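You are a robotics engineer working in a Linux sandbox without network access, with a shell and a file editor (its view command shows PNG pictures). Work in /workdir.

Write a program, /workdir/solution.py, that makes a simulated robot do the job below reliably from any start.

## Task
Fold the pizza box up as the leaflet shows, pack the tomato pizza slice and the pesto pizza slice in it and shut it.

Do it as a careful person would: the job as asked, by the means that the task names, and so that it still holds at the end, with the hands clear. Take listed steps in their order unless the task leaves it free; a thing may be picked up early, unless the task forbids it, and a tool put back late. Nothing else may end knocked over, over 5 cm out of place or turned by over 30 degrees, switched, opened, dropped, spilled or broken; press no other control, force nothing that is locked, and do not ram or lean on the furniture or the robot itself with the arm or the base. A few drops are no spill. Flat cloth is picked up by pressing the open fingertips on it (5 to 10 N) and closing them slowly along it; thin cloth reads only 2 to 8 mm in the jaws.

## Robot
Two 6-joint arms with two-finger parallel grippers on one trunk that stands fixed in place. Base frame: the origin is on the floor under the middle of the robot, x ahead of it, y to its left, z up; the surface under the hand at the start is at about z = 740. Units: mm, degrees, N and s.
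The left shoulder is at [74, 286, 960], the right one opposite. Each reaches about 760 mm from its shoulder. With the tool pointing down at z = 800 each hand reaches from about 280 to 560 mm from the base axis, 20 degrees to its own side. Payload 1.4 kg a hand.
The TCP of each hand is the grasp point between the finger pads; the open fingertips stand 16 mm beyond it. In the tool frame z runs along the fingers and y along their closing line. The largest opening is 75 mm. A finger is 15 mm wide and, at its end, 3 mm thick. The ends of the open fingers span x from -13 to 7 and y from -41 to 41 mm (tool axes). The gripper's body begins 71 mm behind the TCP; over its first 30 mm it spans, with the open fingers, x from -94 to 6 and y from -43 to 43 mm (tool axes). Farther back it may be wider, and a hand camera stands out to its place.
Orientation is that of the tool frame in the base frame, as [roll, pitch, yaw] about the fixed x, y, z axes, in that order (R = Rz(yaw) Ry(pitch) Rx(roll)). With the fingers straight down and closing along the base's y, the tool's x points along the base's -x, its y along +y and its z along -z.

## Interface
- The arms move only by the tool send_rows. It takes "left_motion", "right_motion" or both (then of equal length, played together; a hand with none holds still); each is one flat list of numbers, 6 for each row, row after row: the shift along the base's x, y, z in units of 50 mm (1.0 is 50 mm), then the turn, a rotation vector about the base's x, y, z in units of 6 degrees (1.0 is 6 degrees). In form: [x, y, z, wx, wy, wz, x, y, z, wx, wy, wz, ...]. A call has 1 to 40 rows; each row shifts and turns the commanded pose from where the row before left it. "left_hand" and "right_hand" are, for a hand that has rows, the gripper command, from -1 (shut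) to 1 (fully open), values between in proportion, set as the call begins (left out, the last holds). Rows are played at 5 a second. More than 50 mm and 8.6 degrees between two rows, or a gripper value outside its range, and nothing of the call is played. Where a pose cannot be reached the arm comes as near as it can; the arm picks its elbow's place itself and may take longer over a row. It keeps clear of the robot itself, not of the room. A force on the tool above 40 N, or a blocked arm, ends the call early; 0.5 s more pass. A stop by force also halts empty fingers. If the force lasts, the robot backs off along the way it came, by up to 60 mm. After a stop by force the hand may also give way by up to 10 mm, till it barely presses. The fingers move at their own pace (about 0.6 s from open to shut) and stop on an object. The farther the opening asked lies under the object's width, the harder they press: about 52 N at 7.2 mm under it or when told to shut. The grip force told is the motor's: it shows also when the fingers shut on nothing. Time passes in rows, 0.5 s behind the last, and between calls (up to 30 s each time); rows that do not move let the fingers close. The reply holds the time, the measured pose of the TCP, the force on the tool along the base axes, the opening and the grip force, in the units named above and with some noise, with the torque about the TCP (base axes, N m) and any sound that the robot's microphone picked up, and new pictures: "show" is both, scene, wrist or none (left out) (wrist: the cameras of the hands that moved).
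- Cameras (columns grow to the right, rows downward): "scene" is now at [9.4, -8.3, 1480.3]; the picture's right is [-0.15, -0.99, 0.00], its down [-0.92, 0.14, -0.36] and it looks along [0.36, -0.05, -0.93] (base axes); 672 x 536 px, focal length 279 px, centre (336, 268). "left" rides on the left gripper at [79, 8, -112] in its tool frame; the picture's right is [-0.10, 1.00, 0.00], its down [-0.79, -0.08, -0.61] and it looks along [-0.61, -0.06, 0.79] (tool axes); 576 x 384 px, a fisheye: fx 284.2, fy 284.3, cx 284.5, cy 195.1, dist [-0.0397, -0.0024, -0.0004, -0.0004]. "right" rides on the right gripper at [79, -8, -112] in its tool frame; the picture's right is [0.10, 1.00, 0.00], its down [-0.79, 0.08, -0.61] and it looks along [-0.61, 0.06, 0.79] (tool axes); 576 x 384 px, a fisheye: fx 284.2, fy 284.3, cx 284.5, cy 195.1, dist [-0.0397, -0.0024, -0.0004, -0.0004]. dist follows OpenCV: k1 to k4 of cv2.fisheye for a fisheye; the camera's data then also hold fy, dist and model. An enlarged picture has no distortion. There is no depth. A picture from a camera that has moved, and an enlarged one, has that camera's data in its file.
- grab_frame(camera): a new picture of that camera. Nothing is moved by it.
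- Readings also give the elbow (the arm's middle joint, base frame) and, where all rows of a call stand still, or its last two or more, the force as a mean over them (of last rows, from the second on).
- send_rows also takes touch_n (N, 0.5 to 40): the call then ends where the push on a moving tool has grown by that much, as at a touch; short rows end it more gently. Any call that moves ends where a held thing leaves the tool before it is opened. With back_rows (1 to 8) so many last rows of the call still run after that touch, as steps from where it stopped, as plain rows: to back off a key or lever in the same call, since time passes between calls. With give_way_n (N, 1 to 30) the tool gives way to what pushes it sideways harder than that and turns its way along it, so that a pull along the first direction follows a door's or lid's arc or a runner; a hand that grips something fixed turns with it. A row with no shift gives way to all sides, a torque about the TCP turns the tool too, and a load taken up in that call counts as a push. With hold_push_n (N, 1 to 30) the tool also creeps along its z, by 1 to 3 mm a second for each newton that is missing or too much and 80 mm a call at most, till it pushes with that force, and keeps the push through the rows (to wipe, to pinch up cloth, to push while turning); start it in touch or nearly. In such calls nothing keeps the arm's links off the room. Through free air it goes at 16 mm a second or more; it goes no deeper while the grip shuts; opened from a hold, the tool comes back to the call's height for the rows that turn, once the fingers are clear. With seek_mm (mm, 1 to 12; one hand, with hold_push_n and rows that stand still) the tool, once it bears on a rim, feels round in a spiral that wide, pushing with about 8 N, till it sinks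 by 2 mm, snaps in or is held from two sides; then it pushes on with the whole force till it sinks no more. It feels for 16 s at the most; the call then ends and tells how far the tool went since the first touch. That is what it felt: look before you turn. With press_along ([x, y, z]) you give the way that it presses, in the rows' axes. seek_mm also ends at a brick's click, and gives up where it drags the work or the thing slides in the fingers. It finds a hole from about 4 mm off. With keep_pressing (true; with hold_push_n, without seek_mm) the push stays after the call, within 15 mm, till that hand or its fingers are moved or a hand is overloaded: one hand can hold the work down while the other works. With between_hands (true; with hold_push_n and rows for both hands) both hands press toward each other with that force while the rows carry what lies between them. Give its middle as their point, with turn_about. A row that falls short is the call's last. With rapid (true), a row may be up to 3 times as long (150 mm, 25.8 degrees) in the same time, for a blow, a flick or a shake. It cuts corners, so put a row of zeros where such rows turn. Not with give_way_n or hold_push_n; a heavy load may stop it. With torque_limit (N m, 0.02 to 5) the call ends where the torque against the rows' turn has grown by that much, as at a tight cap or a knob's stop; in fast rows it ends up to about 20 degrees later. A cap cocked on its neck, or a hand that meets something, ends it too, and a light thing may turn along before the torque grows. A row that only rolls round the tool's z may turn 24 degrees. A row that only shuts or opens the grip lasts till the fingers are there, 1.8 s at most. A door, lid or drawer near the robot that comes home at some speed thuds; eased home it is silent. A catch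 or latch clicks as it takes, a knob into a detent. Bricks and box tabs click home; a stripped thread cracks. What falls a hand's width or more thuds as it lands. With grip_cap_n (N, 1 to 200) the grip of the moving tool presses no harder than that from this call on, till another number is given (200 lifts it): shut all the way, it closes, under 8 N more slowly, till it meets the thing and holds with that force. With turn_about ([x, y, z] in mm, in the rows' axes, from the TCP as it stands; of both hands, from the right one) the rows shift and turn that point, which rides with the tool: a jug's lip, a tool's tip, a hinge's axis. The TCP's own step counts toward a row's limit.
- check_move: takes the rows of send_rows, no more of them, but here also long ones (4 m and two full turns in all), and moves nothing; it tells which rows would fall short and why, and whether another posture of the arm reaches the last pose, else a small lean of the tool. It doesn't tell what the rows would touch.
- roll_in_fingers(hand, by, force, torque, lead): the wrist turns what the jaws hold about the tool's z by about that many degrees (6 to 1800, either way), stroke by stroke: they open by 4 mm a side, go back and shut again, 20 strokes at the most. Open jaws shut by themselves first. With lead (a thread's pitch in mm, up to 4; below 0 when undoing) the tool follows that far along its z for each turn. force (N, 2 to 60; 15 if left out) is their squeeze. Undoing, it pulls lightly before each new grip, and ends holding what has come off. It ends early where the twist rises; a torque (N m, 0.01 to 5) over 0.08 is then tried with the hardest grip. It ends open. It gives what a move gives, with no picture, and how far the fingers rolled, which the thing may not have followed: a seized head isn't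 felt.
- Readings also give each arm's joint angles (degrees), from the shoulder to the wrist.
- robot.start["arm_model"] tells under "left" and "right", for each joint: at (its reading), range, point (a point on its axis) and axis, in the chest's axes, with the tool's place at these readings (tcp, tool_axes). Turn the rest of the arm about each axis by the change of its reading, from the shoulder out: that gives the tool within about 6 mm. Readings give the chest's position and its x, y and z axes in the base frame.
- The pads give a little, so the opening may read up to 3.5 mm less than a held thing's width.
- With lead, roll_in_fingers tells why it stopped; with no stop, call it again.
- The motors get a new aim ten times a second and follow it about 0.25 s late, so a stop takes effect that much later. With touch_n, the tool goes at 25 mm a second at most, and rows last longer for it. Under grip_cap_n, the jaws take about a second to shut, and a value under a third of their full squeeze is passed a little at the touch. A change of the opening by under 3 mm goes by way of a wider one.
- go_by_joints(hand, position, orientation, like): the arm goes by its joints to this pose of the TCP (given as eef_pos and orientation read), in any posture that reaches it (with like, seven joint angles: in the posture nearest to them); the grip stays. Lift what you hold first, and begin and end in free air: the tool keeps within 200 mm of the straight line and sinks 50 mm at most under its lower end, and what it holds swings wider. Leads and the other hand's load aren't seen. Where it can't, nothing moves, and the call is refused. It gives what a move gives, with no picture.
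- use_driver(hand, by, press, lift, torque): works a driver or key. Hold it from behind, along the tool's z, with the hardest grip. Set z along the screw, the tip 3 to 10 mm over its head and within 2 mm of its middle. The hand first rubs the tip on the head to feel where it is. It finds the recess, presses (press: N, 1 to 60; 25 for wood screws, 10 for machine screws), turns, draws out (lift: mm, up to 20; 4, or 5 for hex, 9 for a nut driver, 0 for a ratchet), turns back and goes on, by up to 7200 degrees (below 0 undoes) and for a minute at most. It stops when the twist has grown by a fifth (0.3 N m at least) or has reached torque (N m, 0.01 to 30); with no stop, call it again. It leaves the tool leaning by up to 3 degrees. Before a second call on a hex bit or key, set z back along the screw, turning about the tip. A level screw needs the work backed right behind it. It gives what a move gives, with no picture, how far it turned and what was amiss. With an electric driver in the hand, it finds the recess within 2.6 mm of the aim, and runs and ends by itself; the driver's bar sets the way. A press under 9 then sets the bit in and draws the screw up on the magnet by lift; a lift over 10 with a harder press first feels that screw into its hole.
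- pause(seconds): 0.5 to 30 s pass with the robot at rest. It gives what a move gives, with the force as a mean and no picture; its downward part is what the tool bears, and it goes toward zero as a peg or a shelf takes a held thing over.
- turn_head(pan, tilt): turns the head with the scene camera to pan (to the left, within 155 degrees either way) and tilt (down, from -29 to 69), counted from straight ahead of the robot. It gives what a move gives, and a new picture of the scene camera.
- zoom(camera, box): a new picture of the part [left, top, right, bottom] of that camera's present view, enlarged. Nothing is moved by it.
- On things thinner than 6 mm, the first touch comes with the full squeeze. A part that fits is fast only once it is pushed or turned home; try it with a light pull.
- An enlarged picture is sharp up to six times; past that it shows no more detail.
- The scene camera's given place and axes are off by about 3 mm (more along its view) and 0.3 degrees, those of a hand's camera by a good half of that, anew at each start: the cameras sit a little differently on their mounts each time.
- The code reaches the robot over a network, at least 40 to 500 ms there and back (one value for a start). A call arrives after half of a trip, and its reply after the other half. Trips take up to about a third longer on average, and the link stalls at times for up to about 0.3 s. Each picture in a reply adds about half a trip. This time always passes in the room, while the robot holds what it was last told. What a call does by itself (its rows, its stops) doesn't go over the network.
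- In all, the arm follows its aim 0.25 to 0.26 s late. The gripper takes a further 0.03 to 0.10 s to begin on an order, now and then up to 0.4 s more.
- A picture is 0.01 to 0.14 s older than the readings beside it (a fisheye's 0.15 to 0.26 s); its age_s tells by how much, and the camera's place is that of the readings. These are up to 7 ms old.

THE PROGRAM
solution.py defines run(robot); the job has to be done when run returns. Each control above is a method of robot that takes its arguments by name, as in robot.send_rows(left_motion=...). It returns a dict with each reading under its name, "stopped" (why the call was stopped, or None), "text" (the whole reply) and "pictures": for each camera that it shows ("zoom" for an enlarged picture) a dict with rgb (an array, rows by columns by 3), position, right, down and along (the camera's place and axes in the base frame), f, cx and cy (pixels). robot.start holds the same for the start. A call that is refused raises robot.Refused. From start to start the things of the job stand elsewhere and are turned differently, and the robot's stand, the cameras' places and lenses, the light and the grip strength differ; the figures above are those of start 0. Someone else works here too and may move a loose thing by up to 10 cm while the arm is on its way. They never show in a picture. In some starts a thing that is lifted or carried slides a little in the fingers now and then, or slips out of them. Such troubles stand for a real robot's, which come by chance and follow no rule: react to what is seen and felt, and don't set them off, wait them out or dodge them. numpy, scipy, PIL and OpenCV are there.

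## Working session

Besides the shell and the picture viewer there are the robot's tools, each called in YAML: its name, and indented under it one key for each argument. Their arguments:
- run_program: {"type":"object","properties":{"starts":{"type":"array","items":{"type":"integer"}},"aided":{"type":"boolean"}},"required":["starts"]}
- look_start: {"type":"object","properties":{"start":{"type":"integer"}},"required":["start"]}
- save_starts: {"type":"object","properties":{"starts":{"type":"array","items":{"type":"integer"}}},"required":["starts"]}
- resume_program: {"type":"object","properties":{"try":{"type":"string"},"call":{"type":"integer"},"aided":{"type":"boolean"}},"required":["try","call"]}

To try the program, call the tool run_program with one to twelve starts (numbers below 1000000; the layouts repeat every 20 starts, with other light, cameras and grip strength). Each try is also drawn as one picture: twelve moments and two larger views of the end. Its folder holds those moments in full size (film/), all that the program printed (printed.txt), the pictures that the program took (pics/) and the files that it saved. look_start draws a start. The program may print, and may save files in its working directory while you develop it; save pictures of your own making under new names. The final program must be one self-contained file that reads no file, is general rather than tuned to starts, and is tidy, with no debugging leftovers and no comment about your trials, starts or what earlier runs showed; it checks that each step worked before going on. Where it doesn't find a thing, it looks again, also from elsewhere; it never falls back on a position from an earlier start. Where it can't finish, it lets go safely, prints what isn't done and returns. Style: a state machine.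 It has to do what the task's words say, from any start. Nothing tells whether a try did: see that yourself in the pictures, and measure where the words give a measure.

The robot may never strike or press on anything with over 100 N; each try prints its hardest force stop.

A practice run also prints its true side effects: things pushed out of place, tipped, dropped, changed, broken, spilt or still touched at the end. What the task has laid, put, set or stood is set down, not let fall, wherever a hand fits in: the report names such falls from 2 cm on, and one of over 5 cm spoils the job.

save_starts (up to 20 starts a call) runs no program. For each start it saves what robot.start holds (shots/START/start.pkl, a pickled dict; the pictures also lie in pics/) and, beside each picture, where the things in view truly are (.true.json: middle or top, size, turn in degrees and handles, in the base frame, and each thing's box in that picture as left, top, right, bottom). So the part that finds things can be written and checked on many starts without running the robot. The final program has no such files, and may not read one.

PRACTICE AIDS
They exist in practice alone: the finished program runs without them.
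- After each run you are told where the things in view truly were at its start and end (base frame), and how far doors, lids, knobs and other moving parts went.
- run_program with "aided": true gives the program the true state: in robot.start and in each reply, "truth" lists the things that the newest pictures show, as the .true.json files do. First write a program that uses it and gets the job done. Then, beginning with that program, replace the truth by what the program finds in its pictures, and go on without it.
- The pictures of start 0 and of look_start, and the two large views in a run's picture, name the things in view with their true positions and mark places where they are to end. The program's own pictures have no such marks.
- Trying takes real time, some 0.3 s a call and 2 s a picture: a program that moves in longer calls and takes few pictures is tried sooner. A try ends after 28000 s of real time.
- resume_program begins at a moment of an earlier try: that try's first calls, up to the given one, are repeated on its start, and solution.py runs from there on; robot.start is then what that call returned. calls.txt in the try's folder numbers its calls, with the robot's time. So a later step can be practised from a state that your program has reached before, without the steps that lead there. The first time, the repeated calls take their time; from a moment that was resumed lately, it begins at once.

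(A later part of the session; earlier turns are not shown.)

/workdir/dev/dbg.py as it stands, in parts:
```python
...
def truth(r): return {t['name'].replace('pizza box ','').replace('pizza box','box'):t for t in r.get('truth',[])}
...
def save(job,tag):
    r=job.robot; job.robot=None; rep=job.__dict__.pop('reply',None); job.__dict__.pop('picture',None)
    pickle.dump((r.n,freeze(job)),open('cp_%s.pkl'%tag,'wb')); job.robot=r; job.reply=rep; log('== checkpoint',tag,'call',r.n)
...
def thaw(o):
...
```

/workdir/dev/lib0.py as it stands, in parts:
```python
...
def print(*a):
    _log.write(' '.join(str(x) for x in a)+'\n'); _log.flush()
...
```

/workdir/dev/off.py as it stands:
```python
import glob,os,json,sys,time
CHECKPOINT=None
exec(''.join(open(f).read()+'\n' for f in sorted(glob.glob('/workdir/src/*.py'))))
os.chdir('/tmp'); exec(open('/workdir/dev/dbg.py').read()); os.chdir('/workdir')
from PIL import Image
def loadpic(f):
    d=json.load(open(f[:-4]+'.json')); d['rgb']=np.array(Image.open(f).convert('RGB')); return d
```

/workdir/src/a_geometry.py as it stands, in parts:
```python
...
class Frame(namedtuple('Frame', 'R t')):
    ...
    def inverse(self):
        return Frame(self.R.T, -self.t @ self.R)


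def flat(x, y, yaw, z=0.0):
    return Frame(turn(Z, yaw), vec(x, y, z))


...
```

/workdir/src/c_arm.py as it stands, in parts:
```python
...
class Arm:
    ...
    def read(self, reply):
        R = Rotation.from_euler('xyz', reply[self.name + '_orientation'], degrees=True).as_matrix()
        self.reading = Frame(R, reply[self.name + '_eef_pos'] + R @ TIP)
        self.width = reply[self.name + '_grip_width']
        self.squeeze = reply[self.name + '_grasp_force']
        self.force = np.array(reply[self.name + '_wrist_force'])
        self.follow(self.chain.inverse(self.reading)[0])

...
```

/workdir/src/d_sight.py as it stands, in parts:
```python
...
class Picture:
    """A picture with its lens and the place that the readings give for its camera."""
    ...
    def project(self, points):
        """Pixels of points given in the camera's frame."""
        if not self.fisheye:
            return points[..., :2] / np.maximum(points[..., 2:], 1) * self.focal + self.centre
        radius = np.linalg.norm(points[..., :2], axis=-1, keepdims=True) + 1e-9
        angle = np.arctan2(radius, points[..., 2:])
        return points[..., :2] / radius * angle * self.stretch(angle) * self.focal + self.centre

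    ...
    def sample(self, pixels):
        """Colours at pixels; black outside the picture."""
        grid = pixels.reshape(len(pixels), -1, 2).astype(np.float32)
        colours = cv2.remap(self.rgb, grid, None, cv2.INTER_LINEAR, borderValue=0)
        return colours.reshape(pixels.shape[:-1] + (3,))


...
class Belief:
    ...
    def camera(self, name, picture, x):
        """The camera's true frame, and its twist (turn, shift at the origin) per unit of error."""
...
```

View /workdir/m.png

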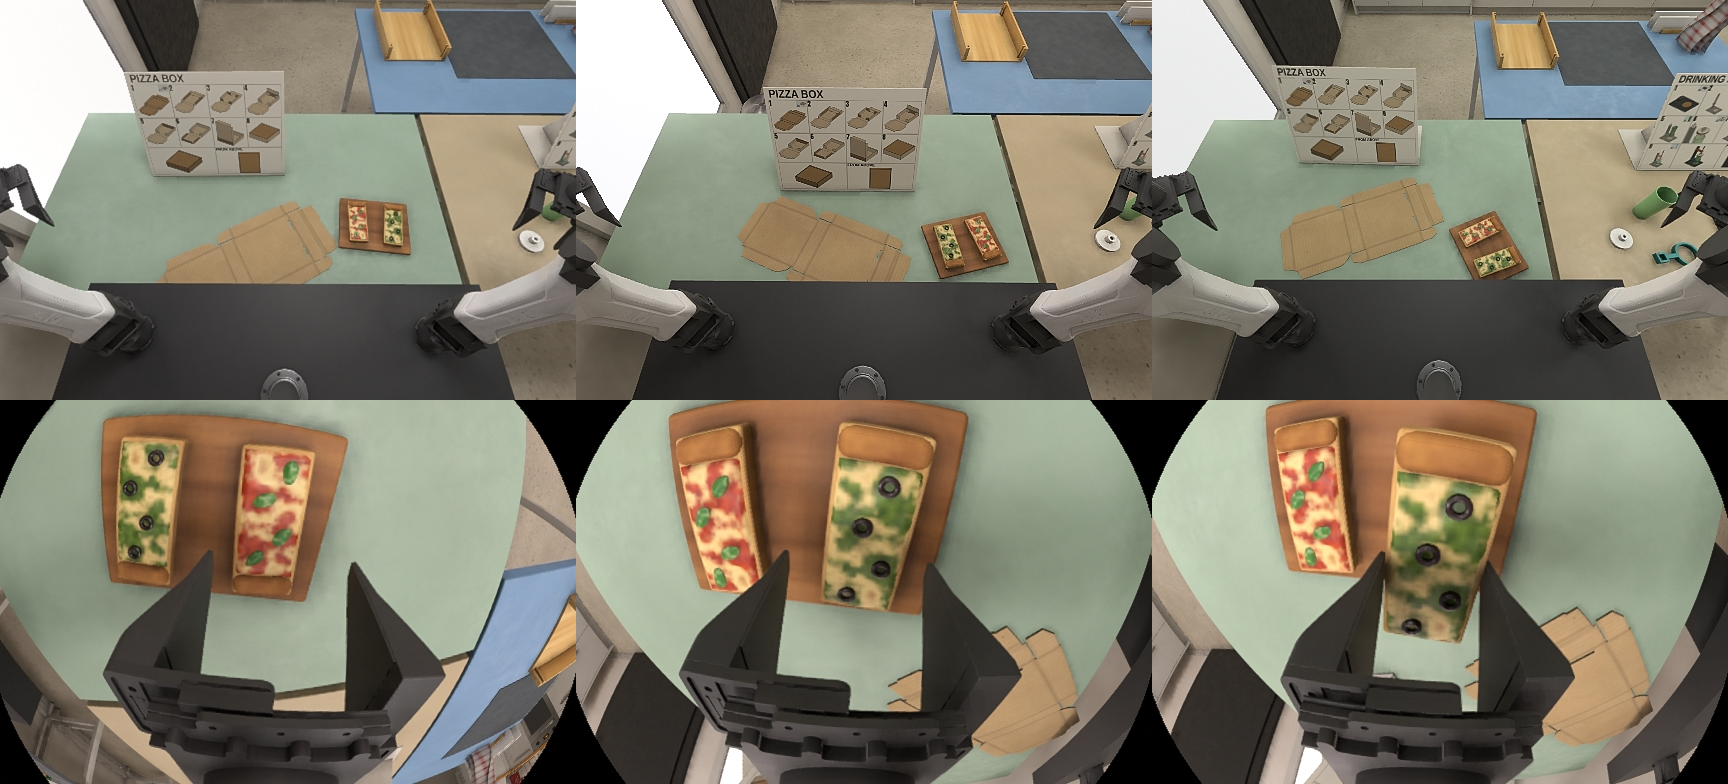

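```bash
cd /workdir && grep -h "^RES \|^RES[a-z ]" runs/05[5-8]*/log.txt | grep -v REST | cut -c1-120 | tail -32; grep -A7 "REST see" runs/058_start6/log.txt | grep -v "see\|choose\|RES" | sed -n 1,14p | cut -c1-150
cat > dev/sl.py <<'EOF'
exec(open('/workdir/dev/off.py').read())
def load(s,t):
    d=pickle.load(open('/workdir/runs/067_start%d/v_%s.pkl'%(s,t),'rb')); j=thaw(d['job']); B=j['belief']; B.arms=j['arms']
    name,data=list(d['pictures'].items())[0]; return B,name,Picture(data),truth(d)
EOF
python3 - <<'EOF'
exec(open('/workdir/dev/sl.py').read())
ims=[]
for s in (0,1,2,3,4,5,7,8,9,10):
    row=[]
    for t,n in(('low0','tomato pizza slice'),('held','pesto pizza slice')):
        B,name,pic,T=load(s,t); S=flat(*T[n]['centre'][:2],T[n]['yaw'],T[n]['foot_top_z'][0]+14)
        g=np.stack([*np.meshgrid(np.arange(-80,80,.5),np.arange(-40,40,.5)),np.zeros((160,320))],-1)
        row.append(pic.sample(pic.project(B.camera(name,pic,B.x)[0].inverse()(S(g)))))
    ims.append(np.vstack(row))
Image.fromarray(np.vstack([np.hstack(ims[:5]),np.hstack(ims[5:])]).astype(np.uint8)).save('m.png')
print(B.arms['right'].chain.wrist_in_tool)
EOF
```

```text
RES     sq r-2.0 w62.0 g15 P1 N18 |19| th0.5 |  r0.6 w61.9 g15 P0 N19 |18| th5.2 |  r3.5 w61.5 g16 P-0 N18 |17| th10.2 |
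RES wing- N16 P2 S10 r0 -3 pitch 0 rest 0 
RES     sq r-2.5 w53.5 g10 P0 N14 |15| th0.0 |  r0.1 w53.2 g10 P0 N14 |15| th5.4 |  r3.2 w53.0 g8 P0 N13 |16| th11.1 | h
RES wing- N18 P3 S14 r0 0 pitch 0 rest 0 
RES     sq r0.1 w34.4 g6 P1 N16 |15| th0.0 |  r2.6 w32.7 g0 P2 N20 |20| th0.2 |  r5.1 w32.5 g0 P2 N18 |24| th0.2 |  r8.1
RES wing- N21 P3 S19 r0 -3 pitch 0 rest 5 
RES     sq r-1.7 w64.2 g17 P1 N20 |22| th0.4 |  r0.4 w63.8 g15 P0 N18 |22| th5.8 |  r3.6 w63.4 g16 P-0 N20 |21| th13.4 |
RES flap N16 P2 S10 r0 -3 pitch 0 rest 1 
RES     sq r-2.5 w66.8 g6 P0 N15 |14| th0.0 |  r-1.0 w62.6 g11 P-1 N15 |15| th1.8 |  r1.4 w45.2 g0 P-1 N14 |14| th1.0
RES flap N18 P3 S14 r0 0 pitch 0 rest 1 
RES     sq r-0.9 w69.6 g14 P0 N16 |18| th1.6 |  r-0.9 w69.6 g14 P-0 N16 |17| th1.7 |  r1.0 w53.8 g0 P-1 N16 |16| th1.1
RES flap N21 P3 S19 r0 -3 pitch 0 rest 14 
RES     sq r-2.4 w64.9 g16 P0 N21 |21| th1.3 |  r-0.4 w64.6 g16 P0 N19 |22| th5.5 |  r2.6 w64.2 g16 P-0 N18 |21| th12.6 
RES wing+ N16 P2 S10 r0 -3 pitch 0 rest 4 
RES     sq r-3.0 w57.6 g8 P1 N15 |15| th1.0 |  r-0.4 w57.5 g7 P0 N16 |15| th6.2 |  r2.6 w56.9 g6 P-0 N16 |16| th12.1 | h
RES side- N16 P2 S10 r0 -3 pitch 0 rest 0 
RES     sq r-2.0 w54.6 g11 P0 N15 |15| th0.2 |  r0.1 w54.5 g11 P-0 N14 |15| th4.2 |  r3.1 w54.3 g10 P-0 N14 |16| th8.7 |
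RES side- N18 P3 S14 r0 0 pitch 0 rest -0 
RES     sq r0.3 w54.8 g4 P0 N16 |15| th-0.0 |  r0.1 w42.9 g4 P1 N17 |15| th0.0
RES side- N21 P3 S19 r0 -3 pitch 0 rest 7 
RES     sq r-1.8 w62.6 g16 P0 N18 |20| th0.6 |  r-0.1 w62.6 g15 P-0 N18 |17| th4.3 |  r2.6 w62.0 g16 P-1 N18 |19| th9.2 
RES wing- N22 S15.0 th0 -1 [23, 43] rest 19 shift 2 g9 w56
RES wing- N22 S15.0 th0 19 [52, 72, 59, 52] rest 38 shift 11 g12 w63
RES wing- N22 S15.0 th0 39 [109, 124, 124, 125] rest 75 shift 5 g9 w63
RES wing- N22 S15.0 th0 74 [159, 150, 150, 160] rest 96 shift 1 g10 w48
RES wing+ N22 S15.0 th0 -0 [26, 18] rest 19 shift 12 g16 w59
RES wing+ N22 S15.0 th0 19 [55, 67] rest 37 shift 22 g10 w65
RES wing+ N22 S15.0 th0 36 [103, 110, 111, 103] rest 65 shift 18 g5 w46
RES wing+ N22 S15.0 th0 63 [137, 151, 152, 165] rest 98 shift 12 g9 w50
RES flap N22 S15.0 th0 1 [24, 22] rest 19 shift 16 g10 w64
RES flap N22 S15.0 th0 18 [54, 62, 49, 50] rest 32 shift 30 g9 w69
RES flap N22 S15.0 th0 32 [75, 102, 102, 102] rest 59 shift 15 g8 w67
   soft 303 in [-32.2  -2.2  -1.3] w 64.5 g 6.9 roll 1 F [  0.1  -0.5 -15.2] |12| T(345,104,1,-6,0) wing-=19 lag [ 0  3  1 -2  4  0] 23mm
   squeeze 305 in [-33.4  -2.5  -1.5] w 63.4 g 12.0 roll 2 F [ -3.7  -0.6 -22.6] |23| T(345,104,1,-6,0) wing-=20 lag [ 0  4  0 -8  4  2] 32mm
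   roll 14 306 in [-34.5  -2.5  -2. ] w 57.9 g 9.3 roll 14 F [ -3.5  -1.1 -20. ] |20| T(345,104,1,-6,0) wing-=52 lag [  0   4  -1 -14   3   4] 61mm
--
   soft 320 in [-39.2  -1.   -1.6] w 66.6 g 6.7 roll 1 F [  0.3  -0.6 -15.7] |12| T(359,98,1,-12,0) wing-=38 lag [ 0  4  1 -2  4  0] 29mm
   squeeze 322 in [-39.3  -1.8  -1.6] w 63.1 g 8.8 roll 1 F [ -3.9  -0.5 -23.1] |21| T(359,98,1,-12,0) wing-=40 lag [ 0  4  1 -9  4  2] 32mm
   roll 14 323 in [-37.2  -4.1  -1.3] w 35.6 g 7.3 roll 14 F [ -3.4  -0.7 -21.2] |19| T(360,98,1,-12,0) wing-=109 lag [  0   4   0 -13   3   2] 52mm
--
   soft 337 in [-42.9  -3.7  -1.7] w 58.5 g 0.1 roll 6 F [  0.3  -0.2 -16.1] |12| T(364,97,1,-13,0) wing-=77 lag [ 0  4  1 -3  3  1] 27mm
   squeeze 339 in [-44.1  -4.1  -2.6] w 47.7 g 9.7 roll 6 F [ -3.7  -0.5 -21.1] |21| T(364,97,1,-13,0) wing-=104 lag [  0   5   0 -10   3   2] 39mm
   roll 14 340 in [-44.6  -3.9  -3.1] w 30.0 g 1.2 roll 14 F [ -3.8  -0.5 -21.5] |19| T(364,97,1,-13,0) wing-=159 lag [  0   4   1 -14   2   3] 56mm
--
== checkpoint w1 call 348
   soft 354 in [-37.8   0.9  -4.1] w 64.8 g 3.5 roll -3 F [ -0.7  -0.1 -16.6] |16| T(366,96,1,-14,0)  lag [ 0  5  3 -1  4  0] 57mm
[ -43.9   -0.  -182.2]
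```

View /workdir/m.png

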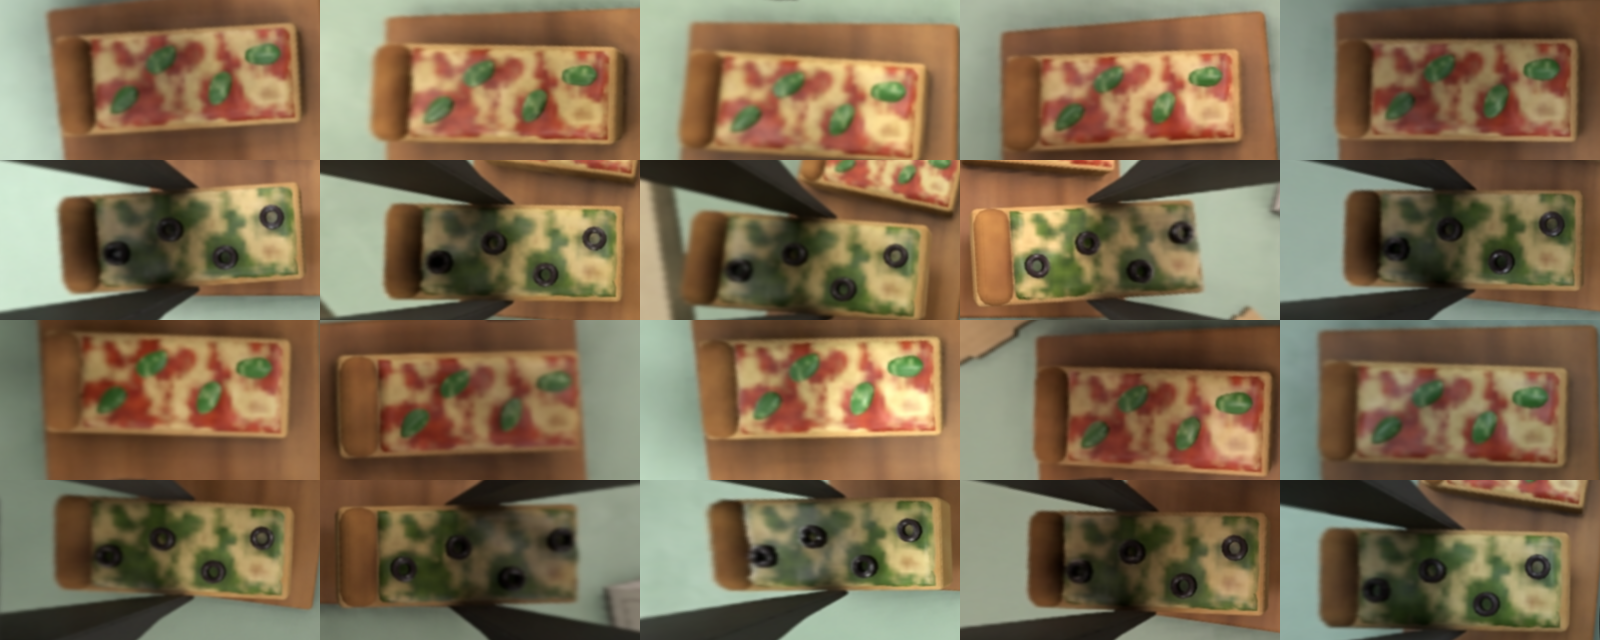

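```bash
cd /workdir; wc -l src/*.py dev/x1.py dev/zlib.py dev/zs.py dev/z5.py dev/z8.py dev/zc.py dev/zv.py dev/dbg.py; cat mk.py; cat src/a_geometry.py src/b_blank.py src/c_arm.py
```

```text
   85 src/a_geometry.py
  101 src/b_blank.py
  126 src/c_arm.py
  338 src/d_sight.py
  127 src/e_motion.py
   40 src/f_folds.py
  121 dev/x1.py
   69 dev/zlib.py
   40 dev/zs.py
   16 dev/z5.py
   30 dev/z8.py
   65 dev/zc.py
   15 dev/zv.py
   57 dev/dbg.py
 1230 total
import sys,glob,base64,pickle
# mk.py exp [run tag]
s=''.join(open(f).read()+'\n' for f in sorted(glob.glob('src/*.py')))
if sys.argv[1]!='final':
    cp=None
    if len(sys.argv)>2:
        f=glob.glob('runs/%s*/cp_%s.pkl'%(sys.argv[2],sys.argv[3]))[0]; cp=base64.b64encode(open(f,'rb').read()); print(f,'call',pickle.load(open(f,'rb'))[0])
    s+='CHECKPOINT=%r\n'%cp+open('dev/dbg.py').read()+open('dev/x1.py').read()+open('dev/zlib.py').read()+open('dev/zs.py').read()+open('dev/zc.py').read()+open('dev/%s.py'%sys.argv[1]).read()
open('solution.py','w').write(s.rstrip()+'\n')
compile(s,'solution.py','exec')
"""Folds a pizza box from its flat blank, packs two slices in it and shuts it.

Units are mm, degrees and N. The box frame has its origin on the table under the
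middle of the box's floor, +y toward the lid and +z up.
"""
import cmath
import itertools
import math
import re
from collections import namedtuple

import cv2
import numpy as np
from scipy.spatial.transform import Rotation

# --------------------------------------------------------------------------- geometry

X, Y, Z = np.eye(3)
HANDS = ('left', 'right')


def sin(degrees):
    return math.sin(math.radians(degrees))


def cos(degrees):
    return math.cos(math.radians(degrees))


def bearing(x, y):
    return math.degrees(math.atan2(y, x))


def wrap(degrees):
    return (degrees + 180) % 360 - 180


def vec(*values):
    return np.array(values, float)


def unit(v):
    return v / (np.linalg.norm(v, axis=-1, keepdims=True) + 1e-12)


def turn(axis, degrees):
    """Matrix of a turn about a unit axis."""
    x, y, z = axis
    k = np.array([[0, -z, y], [z, 0, -x], [-y, x, 0]])
    return np.eye(3) + sin(degrees) * k + (1 - cos(degrees)) * k @ k


def turn_vector(matrix):
    return np.degrees(Rotation.from_matrix(matrix).as_rotvec())


def turn_matrix(vector):
    return Rotation.from_rotvec(np.radians(vector)).as_matrix()


class Frame(namedtuple('Frame', 'R t')):
    """A rigid placement: maps local points to its parent's frame."""

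    def __call__(self, points):
        return np.asarray(points, float) @ self.R.T + self.t

    def __mul__(self, other):
        return Frame(self.R @ other.R, self(other.t))

    def inverse(self):
        return Frame(self.R.T, -self.t @ self.R)


def flat(x, y, yaw, z=0.0):
    return Frame(turn(Z, yaw), vec(x, y, z))


def swing(point, axis, degrees):
    """A turn about the line through a point."""
    R = turn(axis, degrees)
    return Frame(R, point - R @ point)


HOME = flat(0, 0, 0)

# --------------------------------------------------------------------------- the blank

HALF = 1.5


def mirror(outline):
    return [(-x, y) for x, y in outline[::-1]]


def symmetric(outline):
    return outline + mirror(outline)


SIDE = [(81.5, -83.2), (118, -83.2), (118, 83.2), (81.5, 83.2)]
FRONT_EAR = [(84, -83.2), (84, -129.3), (106.5, -129.3), (116.2, -110), (116.2, -83.2)]
BACK_EAR = [(84, 83.2), (116.2, 83.2), (116.2, 108), (106.5, 127.6), (84, 127.6)]
WING = [(77, 130), (82, 131), (88, 135), (95, 143.5), (106, 161.5), (106, 268.8), (77, 280)]
SLOT = [(26, -81.7), (26, -77), (62.5, -77), (62.5, -81.7)]

Panel = namedtuple('Panel', 'parent hinge axis outline')
PANELS = {
    'base': Panel(None, None, None, symmetric([(81.5, -86.6), (81.5, 86.6)])),
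    'side+': Panel('base', vec(81.5, 0, 0), -Y, SIDE),
    'side-': Panel('base', vec(-81.5, 0, 0), Y, mirror(SIDE)),
    'front ear+': Panel('side+', vec(100, -83.2, 0), -X, FRONT_EAR),
    'front ear-': Panel('side-', vec(-100, -83.2, 0), -X, mirror(FRONT_EAR)),
    'back ear+': Panel('side+', vec(100, 83.2, 0), X, BACK_EAR),
    'back ear-': Panel('side-', vec(-100, 83.2, 0), X, mirror(BACK_EAR)),
    'front': Panel('base', vec(0, -86.6, 0), -X,
                   symmetric([(82.5, -123.7), (82.5, -91), (81, -86.6)])),
    'top': Panel('front', vec(0, -123.7, 0), -X, symmetric([(78, -130.5), (78, -123.7)])),
    'inner': Panel('top', vec(0, -130.5, 0), -X, symmetric(
        [(26, -164), (28, -167), (60, -167), (62, -164), (75, -164), (78, -130.5)])),
    'back': Panel('base', vec(0, 86.6, 0), X, symmetric([(81, 86.6), (81, 123.7)])),
    'lid': Panel('back', vec(0, 123.7, 0), X, symmetric([(77, 123.7), (77, 286.9)])),
    'wing+': Panel('lid', vec(77, 210, 0), -Y, WING),
    'wing-': Panel('lid', vec(-77, 210, 0), Y, mirror(WING)),
    'flap': Panel('lid', vec(0, 286.9, 0), X, symmetric([(71.5, 286.9), (60.3, 315.5)])),
}
NAMES = list(PANELS)
CREASES = NAMES[1:]


def lineage(name):
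    """The creases that carry a panel, its own first."""
    return [name] + lineage(PANELS[name].parent) if PANELS[name].parent else []


def panel_frames(angles):
    """Where each panel's part of the flat pattern lies in the box frame."""
    frames = {'base': flat(0, 0, 0, HALF)}
    for name, angle in zip(CREASES, angles):
        panel = PANELS[name]
        frames[name] = frames[panel.parent] * swing(panel.hinge, panel.axis, angle)
    return list(frames.values())


class Pattern:
    """The flat pattern as a lookup table, and points along all of its edges."""
    CORNER, SCALE, GAP = vec(-125, -175), 4, 4.0

    def __init__(self):
        shapes = [(k, p.outline) for k, p in enumerate(PANELS.values())]
        slots = [SLOT, mirror(SLOT)]
        self.table = np.full((500 * self.SCALE, 250 * self.SCALE), 255, np.uint8)
        for label, outline in shapes + [(255, slot) for slot in slots]:
            pixels = np.round((np.array(outline) - self.CORNER) * self.SCALE)
            cv2.fillPoly(self.table, [pixels.astype(np.int32)], label)
        rows = []
        for label, outline in shapes + [(0, slot) for slot in slots]:
            for a, b in zip(np.array(outline, float), np.roll(outline, -1, 0)):
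                length, along = np.linalg.norm(b - a), unit(b - a)
                count = int(length / self.GAP - 0.2)
                rows += [[label, *(a + along * (1 + (i + 0.5) / count * (length - 2))), 0, *along, 0]
                         for i in range(count)]
        rows = np.array(rows)
        self.owner, self.points, self.along = rows[:, 0].astype(int), rows[:, 1:4], rows[:, 4:7]
        self.outward = np.cross(self.along, Z)
        self.carries = np.array([[c in lineage(n) for c in CREASES] for n in NAMES])

    def label(self, xy):
        index = (xy - self.CORNER) * self.SCALE + 0.5
        index = np.clip(index, 0, vec(*self.table.shape[::-1]) - 1).astype(int)
        return self.table[index[..., 1], index[..., 0]]

    def cast(self, frames, eye, rays, skip=None, panels=None):
        """How far along each ray the first panel lies, and which it is (-1 for none)."""
        reach, which = np.full(len(rays), np.inf), np.full(len(rays), -1)
        for k in range(len(frames)) if panels is None else panels:
            start, way = frames[k].inverse()(eye), rays @ frames[k].R
            for face in (-HALF, 0, HALF):
                s = (face - start[2]) / (way[:, 2] + 1e-9)
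                hit = (self.label(start[:2] + s[:, None] * way[:, :2]) == k) & (s > 0) & (s < reach)
                if skip is not None:
                    hit &= skip != k
                reach[hit], which[hit] = s[hit], k
        return reach, which


PATTERN = Pattern()

# --------------------------------------------------------------------------- the arms

TIP = vec(0, 0, 16)
OPEN = 75.0
JOINTS = [0, 1, 3, 4, 5, 6]
STIFFNESS = vec(80, 80, 80, 10, 10, 10)
PLAY = vec(0.33, 0.15, 0.12, 0.1, 0.22, 0.5)
DRAG = vec(0.16, 0.35, 0.25, 0.15, 0.2, 0.2)
SAG = vec(0, 0.06, 0.25, 0.5, 0.5, 1.5)

Pose = namedtuple('Pose', 'R t push at', defaults=(None, vec(0, 0, 0)))
Pose.__doc__ = """Tool axes, the middle between the fingertips, and a push made at a tool point."""


def placed(frame, pose):
    push = None if pose.push is None else frame.R @ pose.push
    return Pose(frame.R @ pose.R, frame(pose.t), push, pose.at)


class Chain:
    """Kinematics of one arm, from the base frame to the middle between the fingertips."""

    def __init__(self, model, chest):
        self.zero = np.array(model['at'])[JOINTS]
        self.limits = np.array(model['range'])[JOINTS]
        self.axes = unit(np.array(model['axis'])[JOINTS]) @ chest.R.T
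        self.points = chest(np.array(model['point'])[JOINTS])
        u, _, v = np.linalg.svd(np.array(model['tool_axes']).T)
        self.tool = chest * Frame(u @ v, model['tcp'] + u @ v @ TIP)
        roll = self.axes[5]
        self.wrist = self.points[5] + roll * ((self.points[4] - self.points[5]) @ roll)
        self.wrist_in_tool = self.tool.inverse()(self.wrist)
        self.ahead = np.cross(self.axes[1], Z)
        self.upright = np.cross(self.axes[4], self.axes[1])

    def forward(self, q):
        """The tool's frame, and each joint's axis and a point on it."""
        frame, axes, points = HOME, [], []
        for axis, point, angle in zip(self.axes, self.points, q - self.zero):
            axes.append(frame.R @ axis)
            points.append(frame(point))
            frame = frame * swing(point, axis, angle)
        return frame * self.tool, np.array(axes), np.array(points)

    def inverse(self, pose):
        """Joint angles for a pose, and their least margin to a limit (below 0: out of reach)."""
        def planar(v):
            return complex(v @ self.ahead, v[2])

        def angle(c):
            return math.degrees(cmath.phase(c))

        origin, pitch_axis, roll_axis = self.points[0], self.axes[1], self.axes[5]
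        wrist = pose.t + pose.R @ self.wrist_in_tool - origin
        pan = wrap(bearing(*self.ahead[:2]) - bearing(*wrist[:2]))
        back = turn(Z, pan)
        R = back @ pose.R @ self.tool.R.T
        spindle = R @ roll_axis
        sway = math.degrees(math.asin(roll_axis @ pitch_axis)
                            - math.asin(max(-1, min(1, spindle @ pitch_axis))))
        pitch = angle(planar(self.upright) / (planar(spindle) + 1e-9))
        rest = (turn(pitch_axis, pitch) @ turn(self.axes[4], sway)).T @ R @ self.axes[4]
        roll = bearing(rest @ self.axes[4], rest @ np.cross(roll_axis, self.axes[4]))
        shoulder, elbow, fore, centre = (planar(p - origin) for p in (*self.points[1:4], self.wrist))
        goal = planar(back @ wrist) - (centre - fore) * cmath.rect(1, -math.radians(pitch)) - shoulder
        upper, lower = elbow - shoulder, fore - elbow
        bend = (abs(goal) ** 2 - abs(upper) ** 2 - abs(lower) ** 2) / (2 * abs(upper) * abs(lower))
        flex = math.degrees(math.acos(max(-1, min(1, bend)))) + angle(lower / upper)
        lift = angle((upper + lower * cmath.rect(1, -math.radians(flex))) / goal)
        middle = self.limits.mean(1)
        change = vec(-pan * self.axes[0, 2], lift, flex, pitch - lift - flex, sway, roll)
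        q = middle + wrap(self.zero + change - middle)
        margins = np.minimum(q - self.limits[:, 0], self.limits[:, 1] - q)
        return q, min(margins.min(), (0.95 - bend) * 60)

    def nearest(self, pose):
        """A pose at the same place, turned as little as the joints' limits demand."""
        for _ in range(8):
            q, margin = self.inverse(pose)
            if margin > 2:
                break
            pose = Pose(self.forward(np.clip(q, self.limits[:, 0] + 5, self.limits[:, 1] - 5))[0].R, pose.t)
        return pose

    def torques(self, q, force, at):
        tool, axes, points = self.forward(q)
        return np.cross(axes, tool(at) - points) @ force / 1000

    def sag(self, q):
        """How far the links hang below what the motors read."""
        tool, axes, points = self.forward(q)
        weights = (((points[1] + points[2]) / 2, 15, 1), ((points[2] + points[3]) / 2, 10, 2),
                   (points[4], 4, 3), (tool((-20, 0, -126)), 9, 5))
        load = sum(-np.cross(axes, centre - points)[:, 2] * weight * (np.arange(6) <= link)
                   for centre, weight, link in weights)
        return SAG * load / 1000


class Arm:
    """What is known of one arm: its readings, its last command and the slack in its joints."""

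    def __init__(self, name, start):
        self.name = name
        self.chain = Chain(start['arm_model'][name], Frame(np.eye(3), vec(0, 0, start['chest position'][2])))
        self.q = np.array(start[name + '_joint angles'])[JOINTS]
        self.slack = np.zeros(6)
        self.lens_shift = np.zeros(3)
        self.read(start)
        self.command = self.reading

    def read(self, reply):
        R = Rotation.from_euler('xyz', reply[self.name + '_orientation'], degrees=True).as_matrix()
        self.reading = Frame(R, reply[self.name + '_eef_pos'] + R @ TIP)
        self.width = reply[self.name + '_grip_width']
        self.squeeze = reply[self.name + '_grasp_force']
        self.force = np.array(reply[self.name + '_wrist_force'])
        self.follow(self.chain.inverse(self.reading)[0])

    def follow(self, q):
        """The links trail the motors within the joints' play."""
        self.slack = np.clip(self.slack - (q - self.q), -PLAY, PLAY)
        self.q = q

    def links(self, offsets):
        return self.q + self.slack + self.chain.sag(self.q) + offsets
```

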